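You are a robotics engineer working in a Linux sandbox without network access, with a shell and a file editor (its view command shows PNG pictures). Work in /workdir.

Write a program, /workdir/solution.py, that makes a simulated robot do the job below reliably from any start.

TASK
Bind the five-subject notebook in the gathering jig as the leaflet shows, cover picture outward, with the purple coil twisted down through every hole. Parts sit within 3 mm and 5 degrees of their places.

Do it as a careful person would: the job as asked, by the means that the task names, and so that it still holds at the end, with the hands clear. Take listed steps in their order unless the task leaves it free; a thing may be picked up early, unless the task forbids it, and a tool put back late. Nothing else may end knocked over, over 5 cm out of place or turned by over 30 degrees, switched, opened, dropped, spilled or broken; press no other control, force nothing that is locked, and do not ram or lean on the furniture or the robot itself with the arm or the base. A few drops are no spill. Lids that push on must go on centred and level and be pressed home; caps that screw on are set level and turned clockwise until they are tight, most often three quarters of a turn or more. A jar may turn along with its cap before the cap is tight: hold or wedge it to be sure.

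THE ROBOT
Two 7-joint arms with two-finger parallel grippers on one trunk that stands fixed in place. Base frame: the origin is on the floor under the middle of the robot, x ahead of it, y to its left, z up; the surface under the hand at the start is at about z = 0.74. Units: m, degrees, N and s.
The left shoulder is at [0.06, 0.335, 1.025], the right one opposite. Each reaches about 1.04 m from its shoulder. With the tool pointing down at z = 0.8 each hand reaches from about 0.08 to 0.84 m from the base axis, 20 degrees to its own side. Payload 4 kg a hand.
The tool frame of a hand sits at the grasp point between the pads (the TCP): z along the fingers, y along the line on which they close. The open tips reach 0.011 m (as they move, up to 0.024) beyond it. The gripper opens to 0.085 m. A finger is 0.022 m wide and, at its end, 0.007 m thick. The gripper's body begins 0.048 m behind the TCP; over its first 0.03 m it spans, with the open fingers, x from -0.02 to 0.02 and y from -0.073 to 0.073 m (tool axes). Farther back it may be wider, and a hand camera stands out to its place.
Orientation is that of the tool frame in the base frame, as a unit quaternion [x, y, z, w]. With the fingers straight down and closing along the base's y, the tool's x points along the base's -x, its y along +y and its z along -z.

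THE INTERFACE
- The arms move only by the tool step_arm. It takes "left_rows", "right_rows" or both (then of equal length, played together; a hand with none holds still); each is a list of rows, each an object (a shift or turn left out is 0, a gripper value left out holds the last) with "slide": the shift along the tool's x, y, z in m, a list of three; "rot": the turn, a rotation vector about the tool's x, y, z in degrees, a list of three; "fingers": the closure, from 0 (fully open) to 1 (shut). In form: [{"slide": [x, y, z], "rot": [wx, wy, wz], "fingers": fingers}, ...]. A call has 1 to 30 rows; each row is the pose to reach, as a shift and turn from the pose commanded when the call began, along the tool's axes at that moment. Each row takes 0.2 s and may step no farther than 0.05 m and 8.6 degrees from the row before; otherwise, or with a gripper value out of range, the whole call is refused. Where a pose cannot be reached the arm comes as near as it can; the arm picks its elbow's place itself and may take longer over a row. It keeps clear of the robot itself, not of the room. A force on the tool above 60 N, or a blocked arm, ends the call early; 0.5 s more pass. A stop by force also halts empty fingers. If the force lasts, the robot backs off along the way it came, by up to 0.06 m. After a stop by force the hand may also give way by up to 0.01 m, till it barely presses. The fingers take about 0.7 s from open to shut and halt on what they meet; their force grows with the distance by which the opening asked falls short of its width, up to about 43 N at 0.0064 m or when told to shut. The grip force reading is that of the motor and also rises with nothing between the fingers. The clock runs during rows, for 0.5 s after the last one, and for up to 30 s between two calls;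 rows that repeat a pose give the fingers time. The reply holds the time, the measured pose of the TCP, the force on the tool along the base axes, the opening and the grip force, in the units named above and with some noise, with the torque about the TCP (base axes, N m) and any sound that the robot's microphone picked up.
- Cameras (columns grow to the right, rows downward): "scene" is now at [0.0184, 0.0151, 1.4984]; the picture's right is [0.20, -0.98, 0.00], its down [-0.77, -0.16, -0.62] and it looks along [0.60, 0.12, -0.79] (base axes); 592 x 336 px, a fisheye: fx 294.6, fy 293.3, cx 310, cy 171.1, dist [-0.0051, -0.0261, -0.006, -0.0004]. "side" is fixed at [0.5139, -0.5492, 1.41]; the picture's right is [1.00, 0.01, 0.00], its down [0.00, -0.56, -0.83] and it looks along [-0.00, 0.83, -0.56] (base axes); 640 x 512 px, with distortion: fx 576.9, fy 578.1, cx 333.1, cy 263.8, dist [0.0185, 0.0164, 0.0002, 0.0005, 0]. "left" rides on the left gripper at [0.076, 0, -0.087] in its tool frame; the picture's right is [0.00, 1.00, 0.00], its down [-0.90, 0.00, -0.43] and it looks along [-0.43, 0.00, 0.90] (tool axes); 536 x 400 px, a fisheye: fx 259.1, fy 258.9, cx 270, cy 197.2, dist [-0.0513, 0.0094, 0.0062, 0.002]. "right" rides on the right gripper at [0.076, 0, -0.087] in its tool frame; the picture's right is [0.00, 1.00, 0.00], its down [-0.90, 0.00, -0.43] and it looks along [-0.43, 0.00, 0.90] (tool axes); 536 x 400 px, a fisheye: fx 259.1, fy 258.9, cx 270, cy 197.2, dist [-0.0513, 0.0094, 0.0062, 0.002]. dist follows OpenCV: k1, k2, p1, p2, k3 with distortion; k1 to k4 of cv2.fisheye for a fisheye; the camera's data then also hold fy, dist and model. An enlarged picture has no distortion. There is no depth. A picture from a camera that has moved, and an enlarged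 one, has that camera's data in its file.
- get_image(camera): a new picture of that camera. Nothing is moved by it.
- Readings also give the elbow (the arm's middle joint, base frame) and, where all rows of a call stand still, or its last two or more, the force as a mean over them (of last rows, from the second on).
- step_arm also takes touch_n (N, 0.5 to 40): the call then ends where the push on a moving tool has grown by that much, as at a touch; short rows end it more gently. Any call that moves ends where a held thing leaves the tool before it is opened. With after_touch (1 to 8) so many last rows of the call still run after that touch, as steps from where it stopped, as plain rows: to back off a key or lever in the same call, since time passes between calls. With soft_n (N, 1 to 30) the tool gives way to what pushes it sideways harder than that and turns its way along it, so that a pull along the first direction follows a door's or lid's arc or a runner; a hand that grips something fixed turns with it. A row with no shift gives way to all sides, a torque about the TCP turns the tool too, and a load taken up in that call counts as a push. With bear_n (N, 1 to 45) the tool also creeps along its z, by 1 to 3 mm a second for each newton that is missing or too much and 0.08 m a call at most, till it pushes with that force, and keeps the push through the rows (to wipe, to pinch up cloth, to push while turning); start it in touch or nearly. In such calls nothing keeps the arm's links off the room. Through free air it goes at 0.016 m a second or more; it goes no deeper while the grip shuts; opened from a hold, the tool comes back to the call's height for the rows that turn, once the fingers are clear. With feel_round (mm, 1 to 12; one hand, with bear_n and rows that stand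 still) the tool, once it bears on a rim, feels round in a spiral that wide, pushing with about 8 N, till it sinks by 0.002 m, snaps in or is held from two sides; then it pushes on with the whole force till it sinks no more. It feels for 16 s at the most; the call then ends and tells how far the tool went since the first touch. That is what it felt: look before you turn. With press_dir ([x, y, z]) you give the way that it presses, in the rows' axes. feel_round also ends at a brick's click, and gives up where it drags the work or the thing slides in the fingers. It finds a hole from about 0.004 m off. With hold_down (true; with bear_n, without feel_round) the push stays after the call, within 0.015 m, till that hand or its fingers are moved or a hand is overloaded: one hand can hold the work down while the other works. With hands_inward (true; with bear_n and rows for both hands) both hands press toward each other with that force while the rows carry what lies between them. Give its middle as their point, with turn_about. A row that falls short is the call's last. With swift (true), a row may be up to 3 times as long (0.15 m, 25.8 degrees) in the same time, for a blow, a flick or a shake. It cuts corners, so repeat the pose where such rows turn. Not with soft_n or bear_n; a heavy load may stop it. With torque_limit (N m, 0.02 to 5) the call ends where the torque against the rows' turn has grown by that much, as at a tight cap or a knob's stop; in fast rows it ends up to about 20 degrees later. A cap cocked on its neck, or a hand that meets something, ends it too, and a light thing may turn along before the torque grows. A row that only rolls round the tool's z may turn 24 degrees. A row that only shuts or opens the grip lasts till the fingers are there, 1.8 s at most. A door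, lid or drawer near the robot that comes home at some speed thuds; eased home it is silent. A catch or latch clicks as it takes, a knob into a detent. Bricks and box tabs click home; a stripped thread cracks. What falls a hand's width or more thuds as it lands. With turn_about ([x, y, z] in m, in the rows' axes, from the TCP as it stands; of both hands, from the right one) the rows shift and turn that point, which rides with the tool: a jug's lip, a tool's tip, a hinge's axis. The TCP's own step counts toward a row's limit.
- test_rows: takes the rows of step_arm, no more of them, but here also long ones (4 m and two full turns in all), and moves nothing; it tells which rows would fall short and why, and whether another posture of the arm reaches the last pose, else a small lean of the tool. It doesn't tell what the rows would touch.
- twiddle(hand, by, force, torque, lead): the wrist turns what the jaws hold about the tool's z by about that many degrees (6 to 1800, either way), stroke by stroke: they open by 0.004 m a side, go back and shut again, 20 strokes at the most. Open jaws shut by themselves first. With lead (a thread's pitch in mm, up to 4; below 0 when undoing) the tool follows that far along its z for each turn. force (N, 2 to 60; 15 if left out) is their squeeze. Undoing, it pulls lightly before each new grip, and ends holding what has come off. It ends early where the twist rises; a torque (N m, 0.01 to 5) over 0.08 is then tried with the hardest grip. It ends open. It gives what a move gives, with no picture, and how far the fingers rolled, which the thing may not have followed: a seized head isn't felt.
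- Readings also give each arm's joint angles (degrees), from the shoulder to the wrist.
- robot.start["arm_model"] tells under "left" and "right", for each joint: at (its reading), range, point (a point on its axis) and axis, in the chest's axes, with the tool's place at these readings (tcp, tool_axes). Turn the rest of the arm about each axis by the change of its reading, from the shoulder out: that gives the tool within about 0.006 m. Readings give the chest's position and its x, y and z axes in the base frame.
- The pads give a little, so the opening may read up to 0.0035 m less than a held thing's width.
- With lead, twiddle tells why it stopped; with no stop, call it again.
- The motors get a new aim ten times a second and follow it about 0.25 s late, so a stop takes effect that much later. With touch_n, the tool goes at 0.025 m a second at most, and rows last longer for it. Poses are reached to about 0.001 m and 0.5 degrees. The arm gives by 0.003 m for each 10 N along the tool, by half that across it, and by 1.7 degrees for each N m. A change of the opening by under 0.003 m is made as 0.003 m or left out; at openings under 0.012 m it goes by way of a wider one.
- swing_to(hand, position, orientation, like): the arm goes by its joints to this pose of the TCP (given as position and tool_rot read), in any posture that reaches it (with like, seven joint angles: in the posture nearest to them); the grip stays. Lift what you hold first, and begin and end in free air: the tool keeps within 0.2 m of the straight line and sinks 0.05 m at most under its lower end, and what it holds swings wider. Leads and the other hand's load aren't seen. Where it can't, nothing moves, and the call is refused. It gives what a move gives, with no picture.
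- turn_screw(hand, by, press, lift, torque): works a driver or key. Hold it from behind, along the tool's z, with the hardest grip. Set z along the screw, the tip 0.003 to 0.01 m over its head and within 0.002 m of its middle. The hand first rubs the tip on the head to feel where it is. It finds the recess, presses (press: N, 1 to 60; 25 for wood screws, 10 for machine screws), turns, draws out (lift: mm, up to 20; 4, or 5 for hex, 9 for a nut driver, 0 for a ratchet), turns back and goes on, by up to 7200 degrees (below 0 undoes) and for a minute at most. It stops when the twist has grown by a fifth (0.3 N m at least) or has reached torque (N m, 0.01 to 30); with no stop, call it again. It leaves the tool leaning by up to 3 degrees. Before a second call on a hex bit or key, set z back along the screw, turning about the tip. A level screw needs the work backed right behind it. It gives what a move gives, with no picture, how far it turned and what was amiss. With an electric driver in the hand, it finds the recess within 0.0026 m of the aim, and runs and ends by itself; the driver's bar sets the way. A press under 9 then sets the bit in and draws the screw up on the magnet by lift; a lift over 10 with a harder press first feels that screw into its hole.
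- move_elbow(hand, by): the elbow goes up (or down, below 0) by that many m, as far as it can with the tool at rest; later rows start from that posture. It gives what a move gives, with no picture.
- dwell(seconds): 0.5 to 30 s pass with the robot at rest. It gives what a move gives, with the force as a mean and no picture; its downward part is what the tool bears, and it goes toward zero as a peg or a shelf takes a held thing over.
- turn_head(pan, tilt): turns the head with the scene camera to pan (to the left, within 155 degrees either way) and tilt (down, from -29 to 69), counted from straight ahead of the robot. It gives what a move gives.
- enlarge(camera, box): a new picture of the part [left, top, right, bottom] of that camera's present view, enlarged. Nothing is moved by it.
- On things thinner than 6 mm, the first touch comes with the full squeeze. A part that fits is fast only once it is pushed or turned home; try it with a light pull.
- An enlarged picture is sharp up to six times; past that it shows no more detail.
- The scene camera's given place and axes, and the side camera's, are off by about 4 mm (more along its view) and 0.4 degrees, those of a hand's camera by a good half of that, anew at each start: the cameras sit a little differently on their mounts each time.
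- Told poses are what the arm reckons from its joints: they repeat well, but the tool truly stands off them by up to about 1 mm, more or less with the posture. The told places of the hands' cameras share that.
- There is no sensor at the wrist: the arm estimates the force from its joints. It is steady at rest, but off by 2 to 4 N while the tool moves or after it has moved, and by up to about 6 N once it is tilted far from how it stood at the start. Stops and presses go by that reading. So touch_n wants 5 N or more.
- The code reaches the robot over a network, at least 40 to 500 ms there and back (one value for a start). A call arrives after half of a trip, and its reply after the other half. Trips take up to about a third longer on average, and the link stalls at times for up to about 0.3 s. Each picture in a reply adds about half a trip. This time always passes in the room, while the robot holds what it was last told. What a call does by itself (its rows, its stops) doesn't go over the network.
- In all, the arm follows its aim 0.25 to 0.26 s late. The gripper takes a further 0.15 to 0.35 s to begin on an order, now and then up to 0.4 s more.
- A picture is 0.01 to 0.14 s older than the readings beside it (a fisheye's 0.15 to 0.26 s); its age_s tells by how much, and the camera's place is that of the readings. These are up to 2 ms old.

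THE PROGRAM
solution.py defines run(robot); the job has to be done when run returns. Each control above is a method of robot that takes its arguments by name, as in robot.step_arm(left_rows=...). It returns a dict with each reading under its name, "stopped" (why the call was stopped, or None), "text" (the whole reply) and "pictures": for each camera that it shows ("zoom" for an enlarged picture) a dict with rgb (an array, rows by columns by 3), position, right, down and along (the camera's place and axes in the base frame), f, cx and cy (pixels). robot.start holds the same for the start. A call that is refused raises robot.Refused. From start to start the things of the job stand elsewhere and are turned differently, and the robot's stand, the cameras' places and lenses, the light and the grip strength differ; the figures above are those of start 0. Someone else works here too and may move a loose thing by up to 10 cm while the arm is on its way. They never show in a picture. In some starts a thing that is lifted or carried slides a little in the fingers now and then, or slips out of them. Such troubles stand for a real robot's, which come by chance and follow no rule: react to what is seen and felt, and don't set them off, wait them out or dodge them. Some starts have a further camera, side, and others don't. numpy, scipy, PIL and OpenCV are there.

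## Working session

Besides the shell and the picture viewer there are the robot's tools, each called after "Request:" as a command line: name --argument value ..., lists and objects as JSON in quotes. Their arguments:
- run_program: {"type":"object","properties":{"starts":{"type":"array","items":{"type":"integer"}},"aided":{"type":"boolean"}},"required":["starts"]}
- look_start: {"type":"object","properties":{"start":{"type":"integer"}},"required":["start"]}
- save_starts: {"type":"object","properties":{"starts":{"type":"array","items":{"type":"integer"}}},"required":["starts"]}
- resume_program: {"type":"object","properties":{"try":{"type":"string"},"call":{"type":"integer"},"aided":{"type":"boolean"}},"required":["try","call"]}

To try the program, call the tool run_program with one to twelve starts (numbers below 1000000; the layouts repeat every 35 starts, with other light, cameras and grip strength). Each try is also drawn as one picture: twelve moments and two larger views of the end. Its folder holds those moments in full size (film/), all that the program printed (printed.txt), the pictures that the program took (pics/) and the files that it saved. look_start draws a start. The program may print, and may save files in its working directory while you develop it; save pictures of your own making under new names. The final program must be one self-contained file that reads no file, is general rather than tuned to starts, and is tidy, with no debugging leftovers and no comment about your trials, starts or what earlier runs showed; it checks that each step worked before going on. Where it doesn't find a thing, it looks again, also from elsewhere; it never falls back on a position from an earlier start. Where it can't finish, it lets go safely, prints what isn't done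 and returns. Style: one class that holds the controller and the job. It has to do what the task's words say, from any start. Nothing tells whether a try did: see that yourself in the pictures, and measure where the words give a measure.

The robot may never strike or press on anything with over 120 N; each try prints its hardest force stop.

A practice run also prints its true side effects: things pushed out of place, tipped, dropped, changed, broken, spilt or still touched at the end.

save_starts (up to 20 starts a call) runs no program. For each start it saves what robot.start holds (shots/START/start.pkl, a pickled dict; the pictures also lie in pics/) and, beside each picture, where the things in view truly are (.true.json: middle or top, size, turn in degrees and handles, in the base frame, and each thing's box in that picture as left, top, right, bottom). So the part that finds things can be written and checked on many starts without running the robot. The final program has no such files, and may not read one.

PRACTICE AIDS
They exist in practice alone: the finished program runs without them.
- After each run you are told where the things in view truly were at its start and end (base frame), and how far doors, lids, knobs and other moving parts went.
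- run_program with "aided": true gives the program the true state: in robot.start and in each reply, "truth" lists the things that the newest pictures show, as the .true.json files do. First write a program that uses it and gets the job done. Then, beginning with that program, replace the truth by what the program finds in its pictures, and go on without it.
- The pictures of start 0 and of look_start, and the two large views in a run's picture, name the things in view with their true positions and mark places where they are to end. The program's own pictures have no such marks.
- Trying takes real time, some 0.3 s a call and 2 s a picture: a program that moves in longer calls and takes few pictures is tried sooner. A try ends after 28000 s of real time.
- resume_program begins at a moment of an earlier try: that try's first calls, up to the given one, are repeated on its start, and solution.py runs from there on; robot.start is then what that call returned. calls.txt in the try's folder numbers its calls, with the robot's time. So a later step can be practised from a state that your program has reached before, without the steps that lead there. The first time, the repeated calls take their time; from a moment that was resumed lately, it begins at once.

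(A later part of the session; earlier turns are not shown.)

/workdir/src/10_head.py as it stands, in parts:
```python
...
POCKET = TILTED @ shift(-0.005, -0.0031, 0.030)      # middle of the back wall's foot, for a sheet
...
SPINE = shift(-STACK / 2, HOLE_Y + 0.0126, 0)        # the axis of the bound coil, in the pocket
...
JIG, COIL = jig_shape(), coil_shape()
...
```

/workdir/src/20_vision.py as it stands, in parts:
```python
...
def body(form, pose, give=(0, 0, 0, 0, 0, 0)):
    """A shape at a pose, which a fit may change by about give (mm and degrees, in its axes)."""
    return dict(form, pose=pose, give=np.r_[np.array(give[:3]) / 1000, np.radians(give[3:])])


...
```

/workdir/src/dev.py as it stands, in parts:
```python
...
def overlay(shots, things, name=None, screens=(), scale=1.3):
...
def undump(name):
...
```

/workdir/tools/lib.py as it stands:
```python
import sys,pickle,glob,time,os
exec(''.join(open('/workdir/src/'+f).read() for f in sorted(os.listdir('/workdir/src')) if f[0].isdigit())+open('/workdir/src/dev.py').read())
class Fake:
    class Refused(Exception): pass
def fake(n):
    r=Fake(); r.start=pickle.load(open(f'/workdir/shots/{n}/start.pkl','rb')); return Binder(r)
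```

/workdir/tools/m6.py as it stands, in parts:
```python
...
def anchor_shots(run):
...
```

Request:
run_program --starts '[86,85,114,117,122,106,107,110,88,112,84,74]' --aided true

```text
start 86: the program ran to its end; ended at 1666 s after 737 calls; force stops 0; side effects: none; picture: runs/036_start86/film.png
truly, at the start (base frame, m): back board middle [0.534, -0.007, 0.829], turned -87.0 degrees; punched section middle [0.689, 0.468, 0.829], turned -78.0 degrees; punched section middle [0.658, -0.001, 0.829], turned -87.0 degrees; punched section middle [0.568, 0.442, 0.829], turned -78.0 degrees; punched section middle [0.472, -0.009, 0.829], turned -87.0 degrees; punched section middle [0.596, -0.004, 0.829], turned -87.0 degrees; front cover middle [0.629, 0.455, 0.829], turned -78.0 degrees; short binding coil middle [0.494, 0.426, 0.837], turned -78.0 degrees; sample board middle [0.463, -0.128, 0.755], turned -90.0 degrees; collating rack middle [0.555, -0.006, 0.77], turned -87.0 degrees; sample board middle [0.463, -0.21, 0.755], turned -90.0 degrees; sample board middle [0.619, -0.128, 0.755], turned -91.0 degrees; drying rack middle [0.541, -0.21, 0.747], turned -90.0 degrees; sample board middle [0.619, -0.21, 0.755], turned -89.0 degrees; sample board middle [0.463, -0.292, 0.755], turned -91.0 degrees; sample board middle [0.619, -0.292, 0.755], turned -91.0 degrees
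truly, at the end (base frame, m): back board middle [0.57, 0.239, 0.843], turned -90.0 degrees; punched section middle [0.568, 0.239, 0.843], turned -90.0 degrees; punched section middle [0.566, 0.239, 0.844], turned -90.0 degrees; punched section middle [0.563, 0.239, 0.844], turned -90.0 degrees; punched section middle [0.561, 0.239, 0.845], turned -90.0 degrees; punched section middle [0.558, 0.239, 0.845], turned -90.0 degrees; front cover middle [0.556, 0.24, 0.846], turned -89.0 degrees; short binding coil middle [0.564, 0.296, 0.844], turned -90.0 degrees; back cover middle [0.433, -0.42, 0.774], turned 180.0 degrees; cover rest middle [0.433, -0.42, 0.747], turned -90.0 degrees; sample board middle [0.463, -0.292, 0.755], turned -91.0 degrees; sample board middle [0.463, -0.21, 0.755], turned -90.0 degrees; sample board middle [0.463, -0.128, 0.755], turned -90.0 degrees; sample board middle [0.463, -0.548, 0.755], turned -90.0 degrees; drying rack middle [0.541, -0.21, 0.747], turned -90.0 degrees
INSPECT 0.7 0.5 0.2 1.9 0.83
T b(-1.1 0.1 -0.5|0 80) p(-3.0 0.1 -0.8|0 80) p(-5.2 0.1 -0.2|0 80) p(-8.1 0.1 -0.7|0 80) p(-10.3 0.1 -0.1|0 80) p(-13.2 0.1 -0.6|0 80) f(-15.4 1.1 0.0|1 80) s(-7.2 57.1 -0.5|0 79)

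start 85: the program ran to its end; ended at 584 s after 332 calls; force stops 0; side effects: none; picture: runs/036_start85/film.png
truly, at the start (base frame, m): back board middle [0.565, -0.031, 0.829], turned -71.0 degrees; punched section middle [0.667, 0.408, 0.829], turned -75.0 degrees; punched section middle [0.681, 0.01, 0.829], turned -71.0 degrees; punched section middle [0.547, 0.377, 0.829], turned -75.0 degrees; punched section middle [0.506, -0.052, 0.829], turned -71.0 degrees; punched section middle [0.623, -0.011, 0.829], turned -71.0 degrees; front cover middle [0.608, 0.392, 0.829], turned -75.0 degrees; short binding coil middle [0.474, 0.357, 0.837], turned -76.0 degrees; collating rack middle [0.568, 0.382, 0.78], turned -75.0 degrees; sample board middle [0.463, -0.178, 0.755], turned -90.0 degrees; collating rack middle [0.585, -0.024, 0.77], turned -71.0 degrees
truly, at the end (base frame, m): back board middle [0.57, 0.19, 0.843], turned -90.0 degrees; punched section middle [0.568, 0.191, 0.843], turned -90.0 degrees; punched section middle [0.566, 0.192, 0.844], turned -90.0 degrees; punched section middle [0.563, 0.191, 0.844], turned -90.0 degrees; punched section middle [0.561, 0.191, 0.845], turned -90.0 degrees; punched section middle [0.559, 0.19, 0.845], turned -90.0 degrees; front cover middle [0.556, 0.189, 0.845], turned -90.0 degrees; short binding coil middle [0.62, 0.303, 0.943], turned 145.0 degrees; sample board middle [0.463, -0.342, 0.755], turned -91.0 degrees; sample board middle [0.463, -0.26, 0.755], turned -90.0 degrees; back cover middle [0.433, -0.47, 0.774], turned 180.0 degrees; cover rest middle [0.433, -0.47, 0.747], turned -90.0 degrees; sample board middle [0.463, -0.178, 0.755], turned -90.0 degrees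; drying rack middle [0.541, -0.26, 0.747], turned -90.0 degrees
LOST cover
SETBACK the coil's tip does not go through hole 1 564.8
T b(-3.2 0.1 0.2|0 81) p(-6.2 3.1 -0.4|0 83) p(-9.1 3.1 -0.9|0 83) p(-11.3 2.1 -0.2|0 83) p(-13.2 1.1 -0.6|0 83) p(-15.4 1.1 0.0|0 83) f(-17.3 0.1 -0.3|0 83) s(-3.3 55.1 150.4|236 94)

start 114: the program ran to its end; ended at 1584 s after 757 calls; force stops 0; side effects: none; picture: runs/036_start114/film.png
truly, at the start (base frame, m): back board middle [0.571, 0.011, 0.829], turned -81.0 degrees; punched section middle [0.665, 0.439, 0.829], turned -105.0 degrees; punched section middle [0.693, 0.03, 0.829], turned -81.0 degrees; punched section middle [0.546, 0.472, 0.829], turned -105.0 degrees; punched section middle [0.509, 0.002, 0.829], turned -81.0 degrees; punched section middle [0.632, 0.021, 0.829], turned -81.0 degrees; front cover middle [0.606, 0.456, 0.829], turned -105.0 degrees; short binding coil middle [0.472, 0.491, 0.837], turned -105.0 degrees; sample board middle [0.463, -0.128, 0.755], turned -90.0 degrees; sample board middle [0.463, -0.21, 0.755], turned -90.0 degrees; collating rack middle [0.592, 0.014, 0.77], turned -81.0 degrees; collating rack middle [0.566, 0.466, 0.78], turned -105.0 degrees; drying rack middle [0.541, -0.21, 0.747], turned -90.0 degrees; sample board middle [0.619, -0.128, 0.755], turned -91.0 degrees; sample board middle [0.463, -0.292, 0.755], turned -91.0 degrees; sample board middle [0.619, -0.21, 0.755], turned -89.0 degrees
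truly, at the end (base frame, m): back board middle [0.57, 0.239, 0.843], turned -90.0 degrees; punched section middle [0.568, 0.239, 0.843], turned -90.0 degrees; punched section middle [0.566, 0.239, 0.844], turned -90.0 degrees; punched section middle [0.563, 0.239, 0.844], turned -90.0 degrees; punched section middle [0.561, 0.239, 0.845], turned -90.0 degrees; punched section middle [0.558, 0.239, 0.845], turned -89.0 degrees; front cover middle [0.556, 0.24, 0.846], turned -89.0 degrees; short binding coil middle [0.563, 0.296, 0.844], turned -91.0 degrees; back cover middle [0.433, -0.42, 0.774], turned 180.0 degrees; cover rest middle [0.433, -0.42, 0.747], turned -90.0 degrees; sample board middle [0.463, -0.292, 0.755], turned -91.0 degrees; sample board middle [0.463, -0.21, 0.755], turned -90.0 degrees; sample board middle [0.463, -0.128, 0.755], turned -90.0 degrees; sample board middle [0.463, -0.548, 0.755], turned -90.0 degrees; drying rack middle [0.541, -0.21, 0.747], turned -90.0 degrees
INSPECT 4.8 0.4 0.3 2.2 0.81
INSPECT -0.8 0.3 0.4 1.8 0.88
T b(-1.1 0.1 -0.5|0 80) p(-3.0 0.1 -0.8|0 80) p(-5.2 0.1 -0.2|0 80) p(-8.1 0.1 -0.7|0 80) p(-10.3 0.1 -0.1|0 80) p(-13.2 0.1 -0.6|1 80) f(-15.4 1.1 0.0|1 80) s(-8.1 57.1 -0.7|-1 80)

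start 117: the program ran to its end; ended at 561 s after 300 calls; force stops 0; side effects: none; picture: runs/036_start117/film.png
truly, at the start (base frame, m): back board middle [0.599, -0.074, 0.829], turned -106.0 degrees; punched section middle [0.76, 0.318, 0.829], turned -105.0 degrees; punched section middle [0.718, -0.108, 0.829], turned -106.0 degrees; punched section middle [0.641, 0.351, 0.829], turned -105.0 degrees; punched section middle [0.539, -0.057, 0.829], turned -106.0 degrees; punched section middle [0.659, -0.091, 0.829], turned -106.0 degrees; front cover middle [0.701, 0.335, 0.829], turned -105.0 degrees; short binding coil middle [0.568, 0.371, 0.837], turned -105.0 degrees; sample board middle [0.563, -0.228, 0.755], turned -90.0 degrees; collating rack middle [0.619, -0.08, 0.77], turned -106.0 degrees; sample board middle [0.563, -0.31, 0.755], turned -90.0 degrees; collating rack middle [0.661, 0.345, 0.78], turned -105.0 degrees
truly, at the end (base frame, m): back board middle [0.67, 0.156, 0.843], turned -90.0 degrees; punched section middle [0.668, 0.155, 0.843], turned -90.0 degrees; punched section middle [0.666, 0.155, 0.844], turned -90.0 degrees; punched section middle [0.663, 0.149, 0.844], turned -90.0 degrees; punched section middle [0.661, 0.141, 0.845], turned -90.0 degrees; punched section middle [0.659, 0.14, 0.845], turned -90.0 degrees; front cover middle [0.656, 0.14, 0.845], turned -90.0 degrees; short binding coil middle [0.73, 0.249, 0.755], turned -104.0 degrees; sample board middle [0.563, -0.31, 0.755], turned -90.0 degrees; sample board middle [0.563, -0.392, 0.755], turned -91.0 degrees
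DRAWN 0.0193
SETBACK the left hand has lost the coil 544.7
T b(-0.6 18.1 2.6|-1 80) p(-3.0 16.1 -0.8|0 80) p(-5.2 16.1 -0.2|0 80) p(-8.1 10.1 -0.7|0 80) p(-10.3 2.1 -0.1|0 80) p(-13.2 1.1 -0.6|0 80) f(-15.2 1.1 -0.9|0 80) s(-11.8 60.1 158.1|188 82)

start 122: the program ran to its end; ended at 1512 s after 819 calls; force stops 0; side effects: none; picture: runs/036_start122/film.png
truly, at the start (base frame, m): back board middle [0.595, 0.027, 0.829], turned -101.0 degrees; punched section middle [0.712, 0.404, 0.829], turned -100.0 degrees; punched section middle [0.716, 0.003, 0.829], turned -101.0 degrees; punched section middle [0.59, 0.425, 0.829], turned -100.0 degrees; punched section middle [0.533, 0.038, 0.829], turned -101.0 degrees; punched section middle [0.655, 0.015, 0.829], turned -101.0 degrees; front cover middle [0.652, 0.415, 0.829], turned -100.0 degrees; short binding coil middle [0.516, 0.439, 0.837], turned -100.0 degrees; sample board middle [0.563, -0.178, 0.755], turned -90.0 degrees; collating rack middle [0.615, 0.023, 0.77], turned -101.0 degrees; sample board middle [0.563, -0.26, 0.755], turned -90.0 degrees; collating rack middle [0.611, 0.422, 0.78], turned -100.0 degrees; drying rack middle [0.641, -0.26, 0.747], turned -90.0 degrees; sample board middle [0.719, -0.178, 0.755], turned -91.0 degrees; sample board middle [0.563, -0.342, 0.755], turned -91.0 degrees
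truly, at the end (base frame, m): back board middle [0.67, 0.189, 0.843], turned -90.0 degrees; punched section middle [0.668, 0.19, 0.843], turned -90.0 degrees; punched section middle [0.666, 0.189, 0.844], turned -90.0 degrees; punched section middle [0.663, 0.189, 0.844], turned -90.0 degrees; punched section middle [0.661, 0.189, 0.845], turned -90.0 degrees; punched section middle [0.658, 0.189, 0.845], turned -89.0 degrees; front cover middle [0.656, 0.19, 0.846], turned -89.0 degrees; short binding coil middle [0.663, 0.246, 0.844], turned -89.0 degrees; back cover middle [0.533, -0.47, 0.774], turned 180.0 degrees; sample board middle [0.563, -0.342, 0.755], turned -91.0 degrees; sample board middle [0.563, -0.26, 0.755], turned -90.0 degrees; cover rest middle [0.533, -0.47, 0.747], turned -90.0 degrees
INSPECT -1.3 0.8 0.1 2.5 0.82
INSPECT 1.2 0.7 0.2 1.8 0.88
T b(-1.1 0.1 -0.5|0 80) p(-3.0 1.1 -0.8|0 80) p(-5.2 0.1 -0.2|0 80) p(-8.1 0.1 -0.7|0 80) p(-10.3 0.1 -0.1|0 80) p(-13.2 0.1 -0.6|1 80) f(-15.4 1.1 0.0|1 80) s(-8.1 57.1 -0.7|1 79)

start 106: the program ran to its end; ended at 80 s after 26 calls; force stops 0; side effects: none; picture: runs/036_start106/film.png
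truly, at the start (base frame, m): back board middle [0.597, 0.011, 0.829], turned -106.0 degrees; punched section middle [0.722, 0.453, 0.829], turned -59.0 degrees; punched section middle [0.716, -0.023, 0.829], turned -106.0 degrees; punched section middle [0.616, 0.39, 0.829], turned -59.0 degrees; punched section middle [0.537, 0.028, 0.829], turned -106.0 degrees; punched section middle [0.656, -0.006, 0.829], turned -106.0 degrees; front cover middle [0.669, 0.422, 0.829], turned -59.0 degrees; short binding coil middle [0.551, 0.351, 0.837], turned -59.0 degrees; sample board middle [0.563, -0.178, 0.755], turned -90.0 degrees; sample board middle [0.563, -0.26, 0.755], turned -90.0 degrees; collating rack middle [0.617, 0.005, 0.77], turned -106.0 degrees; collating rack middle [0.634, 0.401, 0.78], turned -59.0 degrees; sample board middle [0.563, -0.342, 0.755], turned -91.0 degrees; drying rack middle [0.641, -0.26, 0.747], turned -90.0 degrees; sample board middle [0.719, -0.178, 0.755], turned -91.0 degrees; sample board middle [0.719, -0.26, 0.755], turned -89.0 degrees
truly, at the end (base frame, m): back board middle [0.597, 0.011, 0.829], turned -106.0 degrees; punched section middle [0.722, 0.453, 0.829], turned -59.0 degrees; punched section middle [0.716, -0.023, 0.829], turned -106.0 degrees; punched section middle [0.616, 0.39, 0.829], turned -59.0 degrees; punched section middle [0.537, 0.028, 0.829], turned -106.0 degrees; punched section middle [0.656, -0.006, 0.829], turned -106.0 degrees; front cover middle [0.669, 0.422, 0.829], turned -59.0 degrees; short binding coil middle [0.551, 0.351, 0.837], turned -59.0 degrees; back cover middle [0.533, -0.47, 0.774], turned 180.0 degrees; sample board middle [0.563, -0.342, 0.755], turned -91.0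 degrees; cover rest middle [0.533, -0.47, 0.747], turned -90.0 degrees; sample board middle [0.563, -0.26, 0.755], turned -90.0 degrees
SETBACK the left camera did not see the jig well 77.8

start 107: the program ran to its end; ended at 1744 s after 874 calls; force stops 0; side effects: none; picture: runs/036_start107/film.png
truly, at the start (base frame, m): back board middle [0.661, -0.08, 0.829], turned -105.0 degrees; punched section middle [0.713, 0.353, 0.829], turned -96.0 degrees; punched section middle [0.78, -0.111, 0.829], turned -105.0 degrees; punched section middle [0.59, 0.366, 0.829], turned -96.0 degrees; punched section middle [0.6, -0.064, 0.829], turned -105.0 degrees; punched section middle [0.72, -0.095, 0.829], turned -105.0 degrees; front cover middle [0.652, 0.359, 0.829], turned -96.0 degrees; short binding coil middle [0.514, 0.374, 0.837], turned -96.0 degrees; sample board middle [0.563, -0.228, 0.755], turned -90.0 degrees; sample board middle [0.563, -0.31, 0.755], turned -90.0 degrees; sample board middle [0.563, -0.392, 0.755], turned -91.0 degrees; collating rack middle [0.611, 0.363, 0.78], turned -96.0 degrees; drying rack middle [0.641, -0.31, 0.747], turned -90.0 degrees
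truly, at the end (base frame, m): back board middle [0.67, 0.14, 0.843], turned -90.0 degrees; punched section middle [0.668, 0.139, 0.843], turned -90.0 degrees; punched section middle [0.666, 0.139, 0.844], turned -90.0 degrees; punched section middle [0.663, 0.139, 0.844], turned -90.0 degrees; punched section middle [0.661, 0.139, 0.845], turned -90.0 degrees; punched section middle [0.658, 0.139, 0.845], turned -90.0 degrees; front cover middle [0.656, 0.14, 0.846], turned -90.0 degrees; short binding coil middle [0.664, 0.196, 0.844], turned -92.0 degrees; sample board middle [0.563, -0.31, 0.755], turned -90.0 degrees; sample board middle [0.563, -0.392, 0.755], turned -91.0 degrees
AGAIN tamp
AGAIN tamp
INSPECT 0.7 0.6 0.3 2.3 0.88
INSPECT -4.8 0.9 0.5 1.4 0.95
INSPECT -10.3 1.8 0.3 1.2 0.85
INSPECT -4.3 0.7 0.4 1.7 0.89
INSPECT -4.3 0.7 0.1 1.8 0.84
INSPECT -1.3 0.8 0.1 1.6 0.88
REFUSED swing right [  -8.   70.  -75.  118.  -20.  -54. -112.] [  0. -22.   0. 129.   0.  73. -90.]
T b(-1.1 1.1 -0.5|0 80) p(-3.0 0.1 -0.8|0 80) p(-5.2 0.1 -0.2|0 80) p(-8.1 0.1 -0.7|0 80) p(-10.3 0.1 -0.1|0 80) p(-13.2 0.1 -0.6|0 80) f(-15.4 1.1 0.0|0 80) s(-7.2 57.1 -0.5|-2 79)

start 110: the program ran to its end; ended at 1551 s after 841 calls; force stops 0; side effects: none; picture: runs/036_start110/film.png
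truly, at the start (base frame, m): back board middle [0.567, 0.05, 0.829], turned -74.0 degrees; punched section middle [0.714, 0.475, 0.829], turned -82.0 degrees; punched section middle [0.686, 0.084, 0.829], turned -74.0 degrees; punched section middle [0.591, 0.456, 0.829], turned -82.0 degrees; punched section middle [0.507, 0.033, 0.829], turned -74.0 degrees; punched section middle [0.626, 0.067, 0.829], turned -74.0 degrees; front cover middle [0.653, 0.466, 0.829], turned -82.0 degrees; short binding coil middle [0.516, 0.445, 0.837], turned -82.0 degrees; sample board middle [0.513, -0.128, 0.755], turned -90.0 degrees; sample board middle [0.513, -0.21, 0.755], turned -90.0 degrees; collating rack middle [0.587, 0.056, 0.77], turned -74.0 degrees; collating rack middle [0.612, 0.46, 0.78], turned -82.0 degrees; drying rack middle [0.591, -0.21, 0.747], turned -90.0 degrees; sample board middle [0.513, -0.292, 0.755], turned -91.0 degrees; sample board middle [0.669, -0.128, 0.755], turned -91.0 degrees
truly, at the end (base frame, m): back board middle [0.62, 0.24, 0.843], turned -90.0 degrees; punched section middle [0.618, 0.24, 0.843], turned -90.0 degrees; punched section middle [0.616, 0.239, 0.844], turned -90.0 degrees; punched section middle [0.613, 0.239, 0.844], turned -90.0 degrees; punched section middle [0.611, 0.239, 0.845], turned -90.0 degrees; punched section middle [0.608, 0.239, 0.845], turned -90.0 degrees; front cover middle [0.606, 0.24, 0.845], turned -90.0 degrees; short binding coil middle [0.613, 0.297, 0.843], turned -90.0 degrees; back cover middle [0.483, -0.42, 0.774], turned 180.0 degrees; cover rest middle [0.483, -0.42, 0.747], turned -90.0 degrees; sample board middle [0.513, -0.292, 0.755], turned -91.0 degrees; sample board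 middle [0.513, -0.21, 0.755], turned -90.0 degrees
AGAIN tamp
INSPECT 7.7 1.8 0.3 1.3 0.98
INSPECT -3.8 1.7 0.5 0.9 0.96
INSPECT -5.8 1.1 0.1 1.8 0.9
INSPECT 0.7 1.5 0.4 0.9 0.95
T b(-1.1 1.1 -0.5|0 80) p(-3.0 1.1 -0.8|0 80) p(-5.2 0.1 -0.2|0 80) p(-8.1 0.1 -0.7|0 80) p(-10.3 0.1 -0.1|0 80) p(-13.2 0.1 -0.6|0 80) f(-15.2 1.1 -0.9|0 80) s(-8.0 58.1 -1.7|0 80)

start 88: the program ran to its end; ended at 1734 s after 793 calls; force stops 0; side effects: none; picture: runs/036_start88/film.png
truly, at the start (base frame, m): back board middle [0.656, -0.047, 0.829], turned -80.0 degrees; punched section middle [0.715, 0.402, 0.829], turned -81.0 degrees; punched section middle [0.778, -0.027, 0.829], turned -80.0 degrees; punched section middle [0.593, 0.382, 0.829], turned -81.0 degrees; punched section middle [0.594, -0.058, 0.829], turned -80.0 degrees; punched section middle [0.717, -0.037, 0.829], turned -80.0 degrees; front cover middle [0.654, 0.392, 0.829], turned -81.0 degrees; short binding coil middle [0.518, 0.37, 0.837], turned -81.0 degrees; sample board middle [0.563, -0.228, 0.755], turned -90.0 degrees; sample board middle [0.563, -0.31, 0.755], turned -90.0 degrees; drying rack middle [0.641, -0.31, 0.747], turned -90.0 degrees; sample board middle [0.719, -0.228, 0.755], turned -91.0 degrees; collating rack middle [0.677, -0.044, 0.77], turned -80.0 degrees; sample board middle [0.563, -0.392, 0.755], turned -91.0 degrees; collating rack middle [0.614, 0.385, 0.78], turned -81.0 degrees; sample board middle [0.719, -0.31, 0.755], turned -89.0 degrees
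truly, at the end (base frame, m): back board middle [0.67, 0.14, 0.843], turned -90.0 degrees; punched section middle [0.668, 0.14, 0.843], turned -90.0 degrees; punched section middle [0.666, 0.139, 0.844], turned -90.0 degrees; punched section middle [0.663, 0.14, 0.844], turned -90.0 degrees; punched section middle [0.661, 0.14, 0.845], turned -90.0 degrees; punched section middle [0.658, 0.139, 0.845], turned -90.0 degrees; front cover middle [0.656, 0.14, 0.845], turned -90.0 degrees; short binding coil middle [0.664, 0.197, 0.844], turned -90.0 degrees; sample board middle [0.563, -0.31, 0.755], turned -90.0 degrees; sample board middle [0.563, -0.392, 0.755], turned -91.0 degrees
DRAWN 0.0217
INSPECT 9.2 1.7 0.3 1.0 0.95
INSPECT -10.8 1.8 0.1 1.6 0.87
INSPECT 0.2 2.1 0.9 1.0 0.96
T b(-1.1 1.1 -0.5|0 80) p(-3.0 1.1 -0.8|0 80) p(-5.2 0.1 -0.2|0 80) p(-8.1 1.1 -0.7|0 80) p(-10.3 1.1 -0.1|0 80) p(-13.2 0.1 -0.6|0 80) f(-15.2 1.1 -0.9|0 80) s(-7.2 58.1 -0.5|0 80)

start 112: the program ran to its end; ended at 1461 s after 855 calls; force stops 0; side effects: none; picture: runs/036_start112/film.png
truly, at the start (base frame, m): back board middle [0.483, -0.037, 0.829], turned -89.0 degrees; punched section middle [0.69, 0.301, 0.829], turned -102.0 degrees; punched section middle [0.607, -0.035, 0.829], turned -89.0 degrees; punched section middle [0.569, 0.327, 0.829], turned -102.0 degrees; punched section middle [0.421, -0.037, 0.829], turned -89.0 degrees; punched section middle [0.545, -0.036, 0.829], turned -89.0 degrees; front cover middle [0.63, 0.314, 0.829], turned -102.0 degrees; short binding coil middle [0.495, 0.342, 0.837], turned -102.0 degrees; sample board middle [0.463, -0.228, 0.755], turned -90.0 degrees; collating rack middle [0.504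, -0.036, 0.77], turned -89.0 degrees; sample board middle [0.463, -0.31, 0.755], turned -90.0 degrees; collating rack middle [0.59, 0.322, 0.78], turned -102.0 degrees; sample board middle [0.619, -0.228, 0.755], turned -91.0 degrees; drying rack middle [0.541, -0.31, 0.747], turned -90.0 degrees; sample board middle [0.619, -0.31, 0.755], turned -89.0 degrees; sample board middle [0.463, -0.392, 0.755], turned -91.0 degrees
truly, at the end (base frame, m): back board middle [0.57, 0.14, 0.843], turned -90.0 degrees; punched section middle [0.568, 0.139, 0.843], turned -90.0 degrees; punched section middle [0.566, 0.139, 0.844], turned -90.0 degrees; punched section middle [0.563, 0.139, 0.844], turned -90.0 degrees; punched section middle [0.561, 0.139, 0.845], turned -90.0 degrees; punched section middle [0.558, 0.139, 0.845], turned -90.0 degrees; front cover middle [0.556, 0.14, 0.846], turned -90.0 degrees; short binding coil middle [0.564, 0.197, 0.843], turned -96.0 degrees; sample board middle [0.463, -0.31, 0.755], turned -90.0 degrees; sample board middle [0.463, -0.392, 0.755], turned -91.0 degrees; sample board middle [0.463, -0.228, 0.755], turned -90.0 degrees; back cover middle [0.433, -0.52, 0.774], turned 180.0 degrees; cover rest middle [0.433, -0.52, 0.747], turned -90.0 degrees; drying rack middle [0.541, -0.31, 0.747], turned -90.0 degrees
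INSPECT -0.3 0.6 0.4 2.5 0.79
INSPECT 0.2 1.7 0.2 2.3 0.89
INSPECT -7.3 1.8 0.7 1.5 0.96
INSPECT -9.8 1.4 0.4 2.2 0.87
INSPECT -5.8 1.2 0.2 2.6 0.84
INSPECT -4.8 1.4 0.4 2.5 0.87
SETBACK the coil and the cover do not sit quite in their places 1435.5
T b(-1.1 1.1 -0.5|0 80) p(-3.0 1.1 -0.8|0 80) p(-5.2 0.1 -0.2|0 80) p(-8.1 0.1 -0.7|0 80) p(-10.3 0.1 -0.1|0 80) p(-13.2 0.1 -0.6|0 80) f(-15.4 2.1 0.0|1 80) s(-7.2 58.1 -0.5|-5 80)

start 84: the program ran to its end; ended at 1773 s after 756 calls; force stops 0; side effects: none; picture: runs/036_start84/film.png
truly, at the start (base frame, m): back board middle [0.58, -0.034, 0.829], turned -102.0 degrees; punched section middle [0.647, 0.452, 0.829], turned -68.0 degrees; punched section middle [0.701, -0.059, 0.829], turned -102.0 degrees; punched section middle [0.532, 0.406, 0.829], turned -68.0 degrees; punched section middle [0.519, -0.021, 0.829], turned -102.0 degrees; punched section middle [0.64, -0.046, 0.829], turned -102.0 degrees; front cover middle [0.59, 0.429, 0.829], turned -68.0 degrees; short binding coil middle [0.462, 0.377, 0.837], turned -68.0 degrees; sample board middle [0.463, -0.178, 0.755], turned -90.0 degrees; collating rack middle [0.6, -0.038, 0.77], turned -102.0 degrees; sample board middle [0.463, -0.26, 0.755], turned -90.0 degrees; sample board middle [0.619, -0.178, 0.755], turned -91.0 degrees; drying rack middle [0.541, -0.26, 0.747], turned -90.0 degrees; collating rack middle [0.552, 0.414, 0.78], turned -68.0 degrees; sample board middle [0.619, -0.26, 0.755], turned -89.0 degrees; sample board middle [0.463, -0.342, 0.755], turned -91.0 degrees
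truly, at the end (base frame, m): back board middle [0.57, 0.19, 0.843], turned -90.0 degrees; punched section middle [0.568, 0.19, 0.843], turned -90.0 degrees; punched section middle [0.565, 0.19, 0.844], turned -89.0 degrees; punched section middle [0.563, 0.19, 0.844], turned -89.0 degrees; punched section middle [0.56, 0.19, 0.845], turned -89.0 degrees; punched section middle [0.558, 0.189, 0.845], turned -89.0 degrees; front cover middle [0.556, 0.19, 0.846], turned -89.0 degrees; short binding coil middle [0.562, 0.246, 0.844], turned -88.0 degrees; sample board middle [0.463, -0.342, 0.755], turned -91.0 degrees; sample board middle [0.463, -0.26, 0.755], turned -90.0 degrees; back cover middle [0.433, -0.47, 0.774], turned 180.0 degrees; cover rest middle [0.433, -0.47, 0.747], turned -90.0 degrees; sample board middle [0.463, -0.178, 0.755], turned -90.0 degrees; drying rack middle [0.541, -0.26, 0.747], turned -90.0 degrees; collating rack middle [0.551, 0.414, 0.78], turned -68.0 degrees
INSPECT 10.2 1.2 0.4 1.8 0.93
INSPECT 1.7 0.8 0.1 2.2 0.88
T b(-1.1 1.1 -0.5|0 80) p(-3.0 1.1 -0.8|0 80) p(-6.2 1.1 -0.4|1 80) p(-8.1 1.1 -0.7|1 80) p(-11.3 1.1 -0.2|1 80) p(-13.2 0.1 -0.6|1 80) f(-15.4 1.1 0.0|1 80) s(-9.1 57.1 -0.9|2 79)

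start 74: the program ran to its end; ended at 825 s after 397 calls; force stops 0; side effects: none; picture: runs/036_start74/film.png
truly, at the start (base frame, m): back board middle [0.632, -0.105, 0.829], turned -93.0 degrees; punched section middle [0.716, 0.315, 0.829], turned -107.0 degrees; punched section middle [0.756, -0.111, 0.829], turned -93.0 degrees; punched section middle [0.598, 0.352, 0.829], turned -107.0 degrees; punched section middle [0.57, -0.102, 0.829], turned -93.0 degrees; punched section middle [0.694, -0.108, 0.829], turned -93.0 degrees; front cover middle [0.657, 0.334, 0.829], turned -108.0 degrees; short binding coil middle [0.525, 0.375, 0.837], turned -108.0 degrees; sample board middle [0.513, -0.228, 0.755], turned -90.0 degrees; sample board middle [0.513, -0.31, 0.755], turned -90.0 degrees; collating rack middle [0.618, 0.346, 0.78], turned -107.0 degrees; drying rack middle [0.591, -0.31, 0.747], turned -90.0 degrees; sample board middle [0.513, -0.392, 0.755], turned -91.0 degrees; collating rack middle [0.653, -0.106, 0.77], turned -93.0 degrees; sample board middle [0.669, -0.228, 0.755], turned -91.0 degrees
truly, at the end (base frame, m): back board middle [0.62, 0.142, 0.843], turned -90.0 degrees; punched section middle [0.618, 0.14, 0.843], turned -90.0 degrees; punched section middle [0.616, 0.14, 0.844], turned -90.0 degrees; punched section middle [0.613, 0.139, 0.844], turned -90.0 degrees; punched section middle [0.611, 0.139, 0.845], turned -90.0 degrees; punched section middle [0.608, 0.139, 0.845], turned -90.0 degrees; front cover middle [0.606, 0.14, 0.846], turned -91.0 degrees; short binding coil middle [0.65, 0.22, 0.967], turned -28.0 degrees; sample board middle [0.513, -0.31, 0.755], turned -90.0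 degrees; sample board middle [0.513, -0.392, 0.755], turned -91.0 degrees; sample board middle [0.513, -0.228, 0.755], turned -90.0 degrees; back cover middle [0.483, -0.52, 0.774], turned 180.0 degrees; cover rest middle [0.483, -0.52, 0.747], turned -90.0 degrees
SETBACK the left hand has lost the coil 807.0
T b(-1.1 3.1 -0.5|0 80) p(-3.0 1.1 -0.8|0 80) p(-5.2 1.1 -0.2|0 80) p(-8.1 0.1 -0.7|0 80) p(-10.3 0.1 -0.1|0 80) p(-13.4 3.1 0.4|0 81) f(-15.5 4.1 1.0|-1 81) s(-3.7 60.1 135.1|55 83)
```

```bash
cd /workdir && cat > /tmp/lg.sh <<'EOF'
#!/bin/bash
# usage: lg.sh run pattern nlines
awk "/$2/{p=1} p" /workdir/runs/$1/log.txt | grep -v '^   \[n\|^saved' | sed 's/ F \[.*\] w/ w/; s/|0 80//g' | cut -c1-190 | head -${3:-30}
EOF
chmod +x /tmp/lg.sh; for s in 85 117; do echo "== $s"; grep -B8 '^right' runs/036_start$s/log.txt | grep -E '^edge |   T' | tail -2 | sed 's/|0 80//g'; /tmp/lg.sh 036_start$s '^right' 36; done; echo == 106; cat runs/036_start106/log.txt
```

```text
== 85
   T b(-1.1 1.1 -0.5|-1 80) p(-3.0 0.1 -0.8|-1 80) p(-6.2 0.1 -0.4|-1 80) p(-8.1 0.1 -0.7|-1 80) p(-10.3 1.1 -0.1|-1 80) p(-13.2 0.1 -0.6|-1 80) f(-15.2 1.1 -0.9|-1 80)
edge [0.] [0.33] 0.008
right [-9.8, 55.8, -70.2, 122.7, -7.5, -44.1, -131.6]
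anchor [-3.25 -1.22  0.88 -0.2   0.01 -0.12] 0.59
anchor [-1.07  2.31  1.85 -0.14  0.07 -0.06] 0.59
anchor [-1.03  2.31  1.81 -0.15  0.03 -0.04] 0.58
 coil None [ 2.21 -1.03  0.08 -0.13 -2.78 12.97] [0.84 0.82 0.77 0.66 0.41 0.33 0.26 0.21]
take coil 30 -130 [  37.   19.   14.  109.   31.   60. -118.]
 coil left [ 3.61  2.23  0.1  -0.01 -2.62  6.23] [0.55 0.52 0.47 0.41 0.35 0.3  0.25 0.23]
coil l 437.9 [0.4705, 0.3559, 0.8987] w 0.0296 j7 -117.2 
     0 az -130 coil [-5.8  1.1 12.6 -0.2 -0.1] 0.98 cover [-0.9  3.9 -1.4] 0.48 lag 0 w 0.0296 t 444.1
     0 az -130 coil [ 0.4  1.1 11.7  0.4  0. ] 0.97 cover [-0.2  5.  -1.2] 0.49 lag 0 w 0.0296 t 446.2
anchor [-7.55 -8.1  -4.84 -0.06  0.   -0.06] 0.48
anchor [ 2.7   8.54  2.71 -0.07 -0.01 -0.08] 0.49
anchor [-7.72 -8.23 -5.   -0.09  0.05 -0.1 ] 0.48
     0 az -130 coil [ 0.6  0.9 11.8  0.3 -0. ] 0.93 cover [-0.8  4.1  0.1] 0.44 lag 0 w 0.0296 t 451.1
     0 az -130 coil [ 0.3 -0.2  5.2 -0.  -0. ] 0.95 cover [-0.7  4.1  0.1] 0.45 lag 0 w 0.0292 t 453.2
     0 az -130 coil [-0.7 -0.3  0.2  0.   0. ] 0.91 cover [-1.   4.4  0.1] 0.46 lag 0 w 0.0292 t 455.0
   -29 az -160 coil [-2.  -0.3  0.1  0.4  0.3] 0.90 cover [-0.7  4.2  0.1] 0.45 lag 0 w 0.0292 t 457.6
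   T b(-1.1 1.1 -0.5) p(-3.0 0.1 -0.8|-1 80) p(-6.2 0.1 -0.4|-1 80) p(-8.1 0.1 -0.7|-1 80) p(-10.3 1.1 -0.1|-1 80) p(-13.2 0.1 -0.6|-1 80) f(-15.2 1.1 -0.9|-1 80) s(-4.6 54.1 152.2|-34 81)
   -59 az -190 coil [-2.  -1.2  0.6  0.   0.1] 0.89 cover [-1.3  7.4 -0.9] 0.61 lag 0 w 0.0292 t 460.6
back -59 0 0.0061 0.0023
   T b(-1.1 1.1 -0.5) p(-3.0 0.1 -0.8) p(-6.2 0.1 -0.4) p(-8.1 0.1 -0.7) p(-10.3 1.1 -0.1) p(-12.2 0.1 -0.4) f(-15.2 0.1 -0.9) s(-5.6 53.1 152.0|-65 86)
     0 az -130 coil [-0.8  3.1  0.3 -0.8  0.2] 0.90 cover [-1.1  3.3 -0.2] 0.42 lag 0 w 0.0292 t 464.3
   T b(-1.1 1.1 -0.5) p(-3.0 0.1 -0.8) p(-6.2 0.1 -0.4) p(-8.1 0.1 -0.7) p(-10.3 1.1 -0.1) p(-13.2 0.1 -0.6) f(-15.2 0.1 -0.9) s(-3.7 59.1 152.4|-4 80)
   -29 az -160 coil [-1.9 -0.3  0.2  0.1  0.5] 0.90 cover [-1.2  3.1 -0.2] 0.42 lag 0 w 0.0292 t 467.3
   T b(-1.1 1.1 -0.5) p(-3.0 0.1 -0.8) p(-6.2 0.1 -0.4) p(-8.1 0.1 -0.7) p(-10.3 1.1 -0.1) p(-13.2 0.1 -0.6) f(-15.2 0.1 -0.9) s(-4.6 54.1 152.2|-34 81)
   -59 az -190 coil [-2.6 -0.5  0.   0.1  0.4] 0.87 cover [-1.   3.1 -0.2] 0.42 lag 0 w 0.0292 t 470.2
   100 az -220 coil [-1.9 -0.2  0.9 -0.1 -0. ] 0.72 cover [ 0.8  0.4 -0.5] 0.10 lag 190 w 0.0292 t 473.0
back 100 190 -0.0002 0.0019
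   T b(-4.2 1.1 -0.0|0 83) p(-6.2 0.1 -0.4|0 83) p(-9.1 0.1 -0.9|0 83) p(-11.3 0.1 -0.2|0 83) p(-13.2 1.1 -0.6|0 83) p(-16.4 0.1 -0.1|0 83) f(-17.3 0.1 -0.3|0 83) s(-5.4 55.1 151.1|266 91)
    88 az -160 coil [-4.2  3.1 -0.9 -0.8  1. ] 0.67 cover [-0.7  4.1  0.2] 0.45 lag -71 w 0.0292 t 476.8
    58 az -190 coil [-2.3  0.   0.1  0.8  1.1] 0.88 cover [-0.6  4.   0.1] 0.45 lag 0 w 0.0292 t 479.4
    28 az -220 coil [ 0.1 -2.   1.1 -0.4 -1. ] 0.86 cover [-2.9  3.2  0.1] 0.38 lag 0 w 0.0292 t 482.1
    -1 az -250 coil [-0.9 -1.6  1.  -2.5 -1.4] 0.89 cover [-3.6  3.4  0.4] 0.39 lag 0 w 0.0296 t 484.7
back -1 0 0.0049 0.0018
   T b(-3.0 1.1 -0.8|-1 82) p(-5.2 0.1 -0.2|-1 82) p(-8.1 0.1 -0.7|-1 82) p(-10.3 0.1 -0.1|-1 82) p(-12.2 1.1 -0.4|-1 82) p(-14.2 1.1 -0.8|-1 82) f(-17.3 1.1 -0.3|0 82) s(-6.4 57.1 150.9|-87
   T b(-3.0 1.1 -0.8|-1 82) p(-5.2 0.1 -0.2|-1 82) p(-8.1 0.1 -0.7|-1 82) p(-10.3 0.1 -0.1|-1 82) p(-12.2 1.1 -0.4|-1 82) p(-14.2 1.1 -0.8|-1 82) f(-17.3 1.1 -0.3|0 82) s(-6.4 57.1 150.9|-87
== 117
   T b(-1.1 1.1 -0.5) p(-3.0 0.1 -0.8) p(-5.2 0.1 -0.2) p(-8.1 0.1 -0.7) p(-10.3 0.1 -0.1) p(-13.2 0.1 -0.6) f(-15.4 0.1 0.0)
edge [0.4] [0.37] 0.007
right [-22.8, 66.9, -79.0, 111.0, -13.2, -25.9, -111.0]
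anchor [-1.12 -1.66  0.68  0.36  0.21 -0.06] 0.66
anchor [-0.11  0.42  0.27  0.22  0.02 -0.12] 0.74
anchor [ 0.07  0.23  0.24  0.16 -0.03 -0.14] 0.73
 coil None [ 3.59  1.18  0.16  0.56 -2.79  1.15] [0.87 0.87 0.83 0.65 0.39 0.35 0.27 0.18]
take coil 30 -160 [ -7.   6.  -1. 128.   0.  13.  -1.]
 coil left [ 5.02  2.97 -0.2   0.46 -2.68  2.49] [0.62 0.58 0.41 0.37 0.32 0.27 0.24 0.17]
coil l 452.2 [0.5427, 0.3768, 0.8982] w 0.0292 j7 1.4 
  -291 az -160 coil [-1.2  1.  15.6 -1.2  0.2] 0.98 cover [-0.   1.5  0.2] 0.51 lag -291 w 0.0292 t 458.8
    14 az -160 coil [ 0.6 -0.7 12.7 -0.1 -0. ] 0.99 cover [-0.7  0.7 -0.2] 0.55 lag -53 w 0.0292 t 460.7
anchor [-3.62 -5.83 -2.73  0.01  0.07 -0.07] 0.59
anchor [-3.32 -4.92 -2.19  0.14 -0.   -0.09] 0.62
anchor [-0.14 -0.06 -0.04  0.02 -0.01 -0.11] 0.61
    14 az -160 coil [ 4.4  4.2 14.8 -0.3 -0. ] 0.96 cover [ 0.1  0.5 -0.1] 0.58 lag 0 w 0.0292 t 464.2
    14 az -160 coil [-0.7  0.8  5.3  0.2  0.2] 0.96 cover [-0.2  0.3  0. ] 0.56 lag 0 w 0.0292 t 466.0
    14 az -160 coil [-0.4  0.5 -0.1  0.2  0.2] 0.96 cover [ 0.2 -0.   0.2] 0.60 lag 0 w 0.0292 t 467.6
   -15 az -190 coil [-0.9  2.1  0.3 -0.4 -1.2] 0.96 cover [-0.9  0.5  0. ] 0.58 lag 0 w 0.0292 t 470.0
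   T b(-2.1 1.1 -0.7|0 81) p(-4.2 0.1 -0.0|0 81) p(-6.2 0.1 -0.4|0 81) p(-9.1 0.1 -0.9|0 81) p(-11.3 0.1 -0.2|0 81) p(-13.2 0.1 -0.6) f(-16.4 0.1 -0.1) s(-14.5 52.1 156.6|-34 82)
   -45 az -220 coil [-0.1  0.8  0.4 -1.2 -1.7] 0.95 cover [-0.3  3.9 -1.1] 0.52 lag 0 w 0.0292 t 472.5
   -75 az -250 coil [ 3.1 -1.   0.7 -0.4 -0.6] 0.49 cover [-0.6  3.9 -1.1] 0.55 lag 0 w 0.03 t 474.8
regrip 0.3106 30.0 [-6.9, 49.8, -26.6, 35.7, -4.3, 91.6, 57.5]
   -75 az -130 coil [ 5.   0.   0.3 -0.  -2.7] 0.69 cover [-0.3  3.7 -1.2] 0.54 lag 0 w 0.03 t 488.0
  -105 az -160 coil [ 9.1  9.3  0.5  1.7 -5.6] 0.73 cover [ 1.1  4.4 -1.4] 0.53 lag 0 w 0.0296 t 490.3
back -105 0 0.0023 0.0131
   T b(-3.2 6.1 0.2|0 82) p(-5.2 6.1 -0.2|0 82) p(-8.3 4.1 0.3|0 82) p(-10.3 0.1 -0.1|0 82) p(-12.2 0.1 -0.4|0 82) p(-15.2 0.1 -0.9|0 82) f(-17.3 0.1 -0.3|0 82) s(-11.1 56.1 154.1|236 89)
stopped sweep None
   -81 az -136 coil [ 3.2  0.1 -0.2 -0.3  0.8] 0.52 cover [0.4 0.1 0.1] 0.57 lag 0 w 0.0292 t 493.0
  -111 az -166 coil [-0.4  2.1  0.1 -0.8 -1.1] 0.52 cover [-0.1  3.3 -1. ] 0.53 lag 0 w 0.0292 t 495.4
  -141 az -196 coil [ 6.7 -0.8 -0.9 -0.9 -1.4] 0.45 cover [ 0.3  4.  -1.4] 0.56 lag 0 w 0.0292 t 497.7
back -141 0 0.0027 0.0067
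   T b(-1.6 2.1 2.5|-1 80) p(-5.4 2.1 0.8|0 82) p(-8.5 3.1 1.3|0 82) p(-10.5 5.1 0.9|0 82) p(-13.2 2.1 -0.6|0 82) p(-15.2 1.1 -0.9|0 82) f(-17.3 1.1 -0.3|0 82) s(-11.2 54.1 155.1|198 92)
stopped sweep None
   -87 az -142 coil [ 1.8 -1.2  1.   0.1  0.3] 0.49 cover [ 0.8  1.2 -0.1] 0.60 lag 0 w 0.0292 t 501.2
  -117 az -172 coil [-0.9  1.1 -0.6 -0.4 -0.8] 0.40 cover [ 0.4  4.  -1.2] 0.51 lag 0 w 0.0292 t 503.5
  -147 az -202 coil [ 1.1  0.7 -0.1 -1.  -1.6] 0.43 cover [ 0.2  4.8 -1.4] 0.60 lag 0 w 0.0292 t 505.9
  -177 az -232 coil [ 4.2 -3.8 -4.2  0.8 -1.5] 0.40 cover [-0.2  4.7 -1.4] 0.58 lag 0 w 0.0283 t 509.4
== 106
search left 0.69 [647.94 408.38 740.     0.     0.    30.  ]
search right 0.71 [629.3   10.39 740.     0.     0.   -15.  ]
tune left 4 [669.1  192.14 741.07  -0.     0.09  -0.21] [-1.28 -0.99  1.4  -0.17  0.27  0.18] 0.26
Not done: finding the things, gathering the sheets, squaring the stack, bringing the coil, twisting the coil in, the last check (the left camera did not see the jig well).
SETBACK the left camera did not see the jig well 77.8
saved end 77.8
```

```bash
cd /workdir && cat > /tmp/t.py <<'EOF'
exec(open('/workdir/tools/m6.py').read().split("if __name__")[0])
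ims=[]
for run in ('036_start85','036_start117'):
    st,shots=anchor_shots(run); seen0=st['jigs']['right']@POCKET@SPINE
    for k in (0,3):
        ims.append(cv2.resize(shots[k]['rgb'][:,:,::-1],None,fx=1.4,fy=1.4,interpolation=cv2.INTER_CUBIC))
cv2.imwrite('/workdir/v/a.png',np.vstack([np.hstack(ims[:2]),np.hstack(ims[2:])]))
L=undump('/workdir/runs/036_start106/end_log.pkl'); e=L[0]
cv2.imwrite('/workdir/v/b.png',overlay(e['tune'],[body(JIG,e['jig'])],scale=0.9))
EOF
python3 /tmp/t.py
```

```text
(no output)
```

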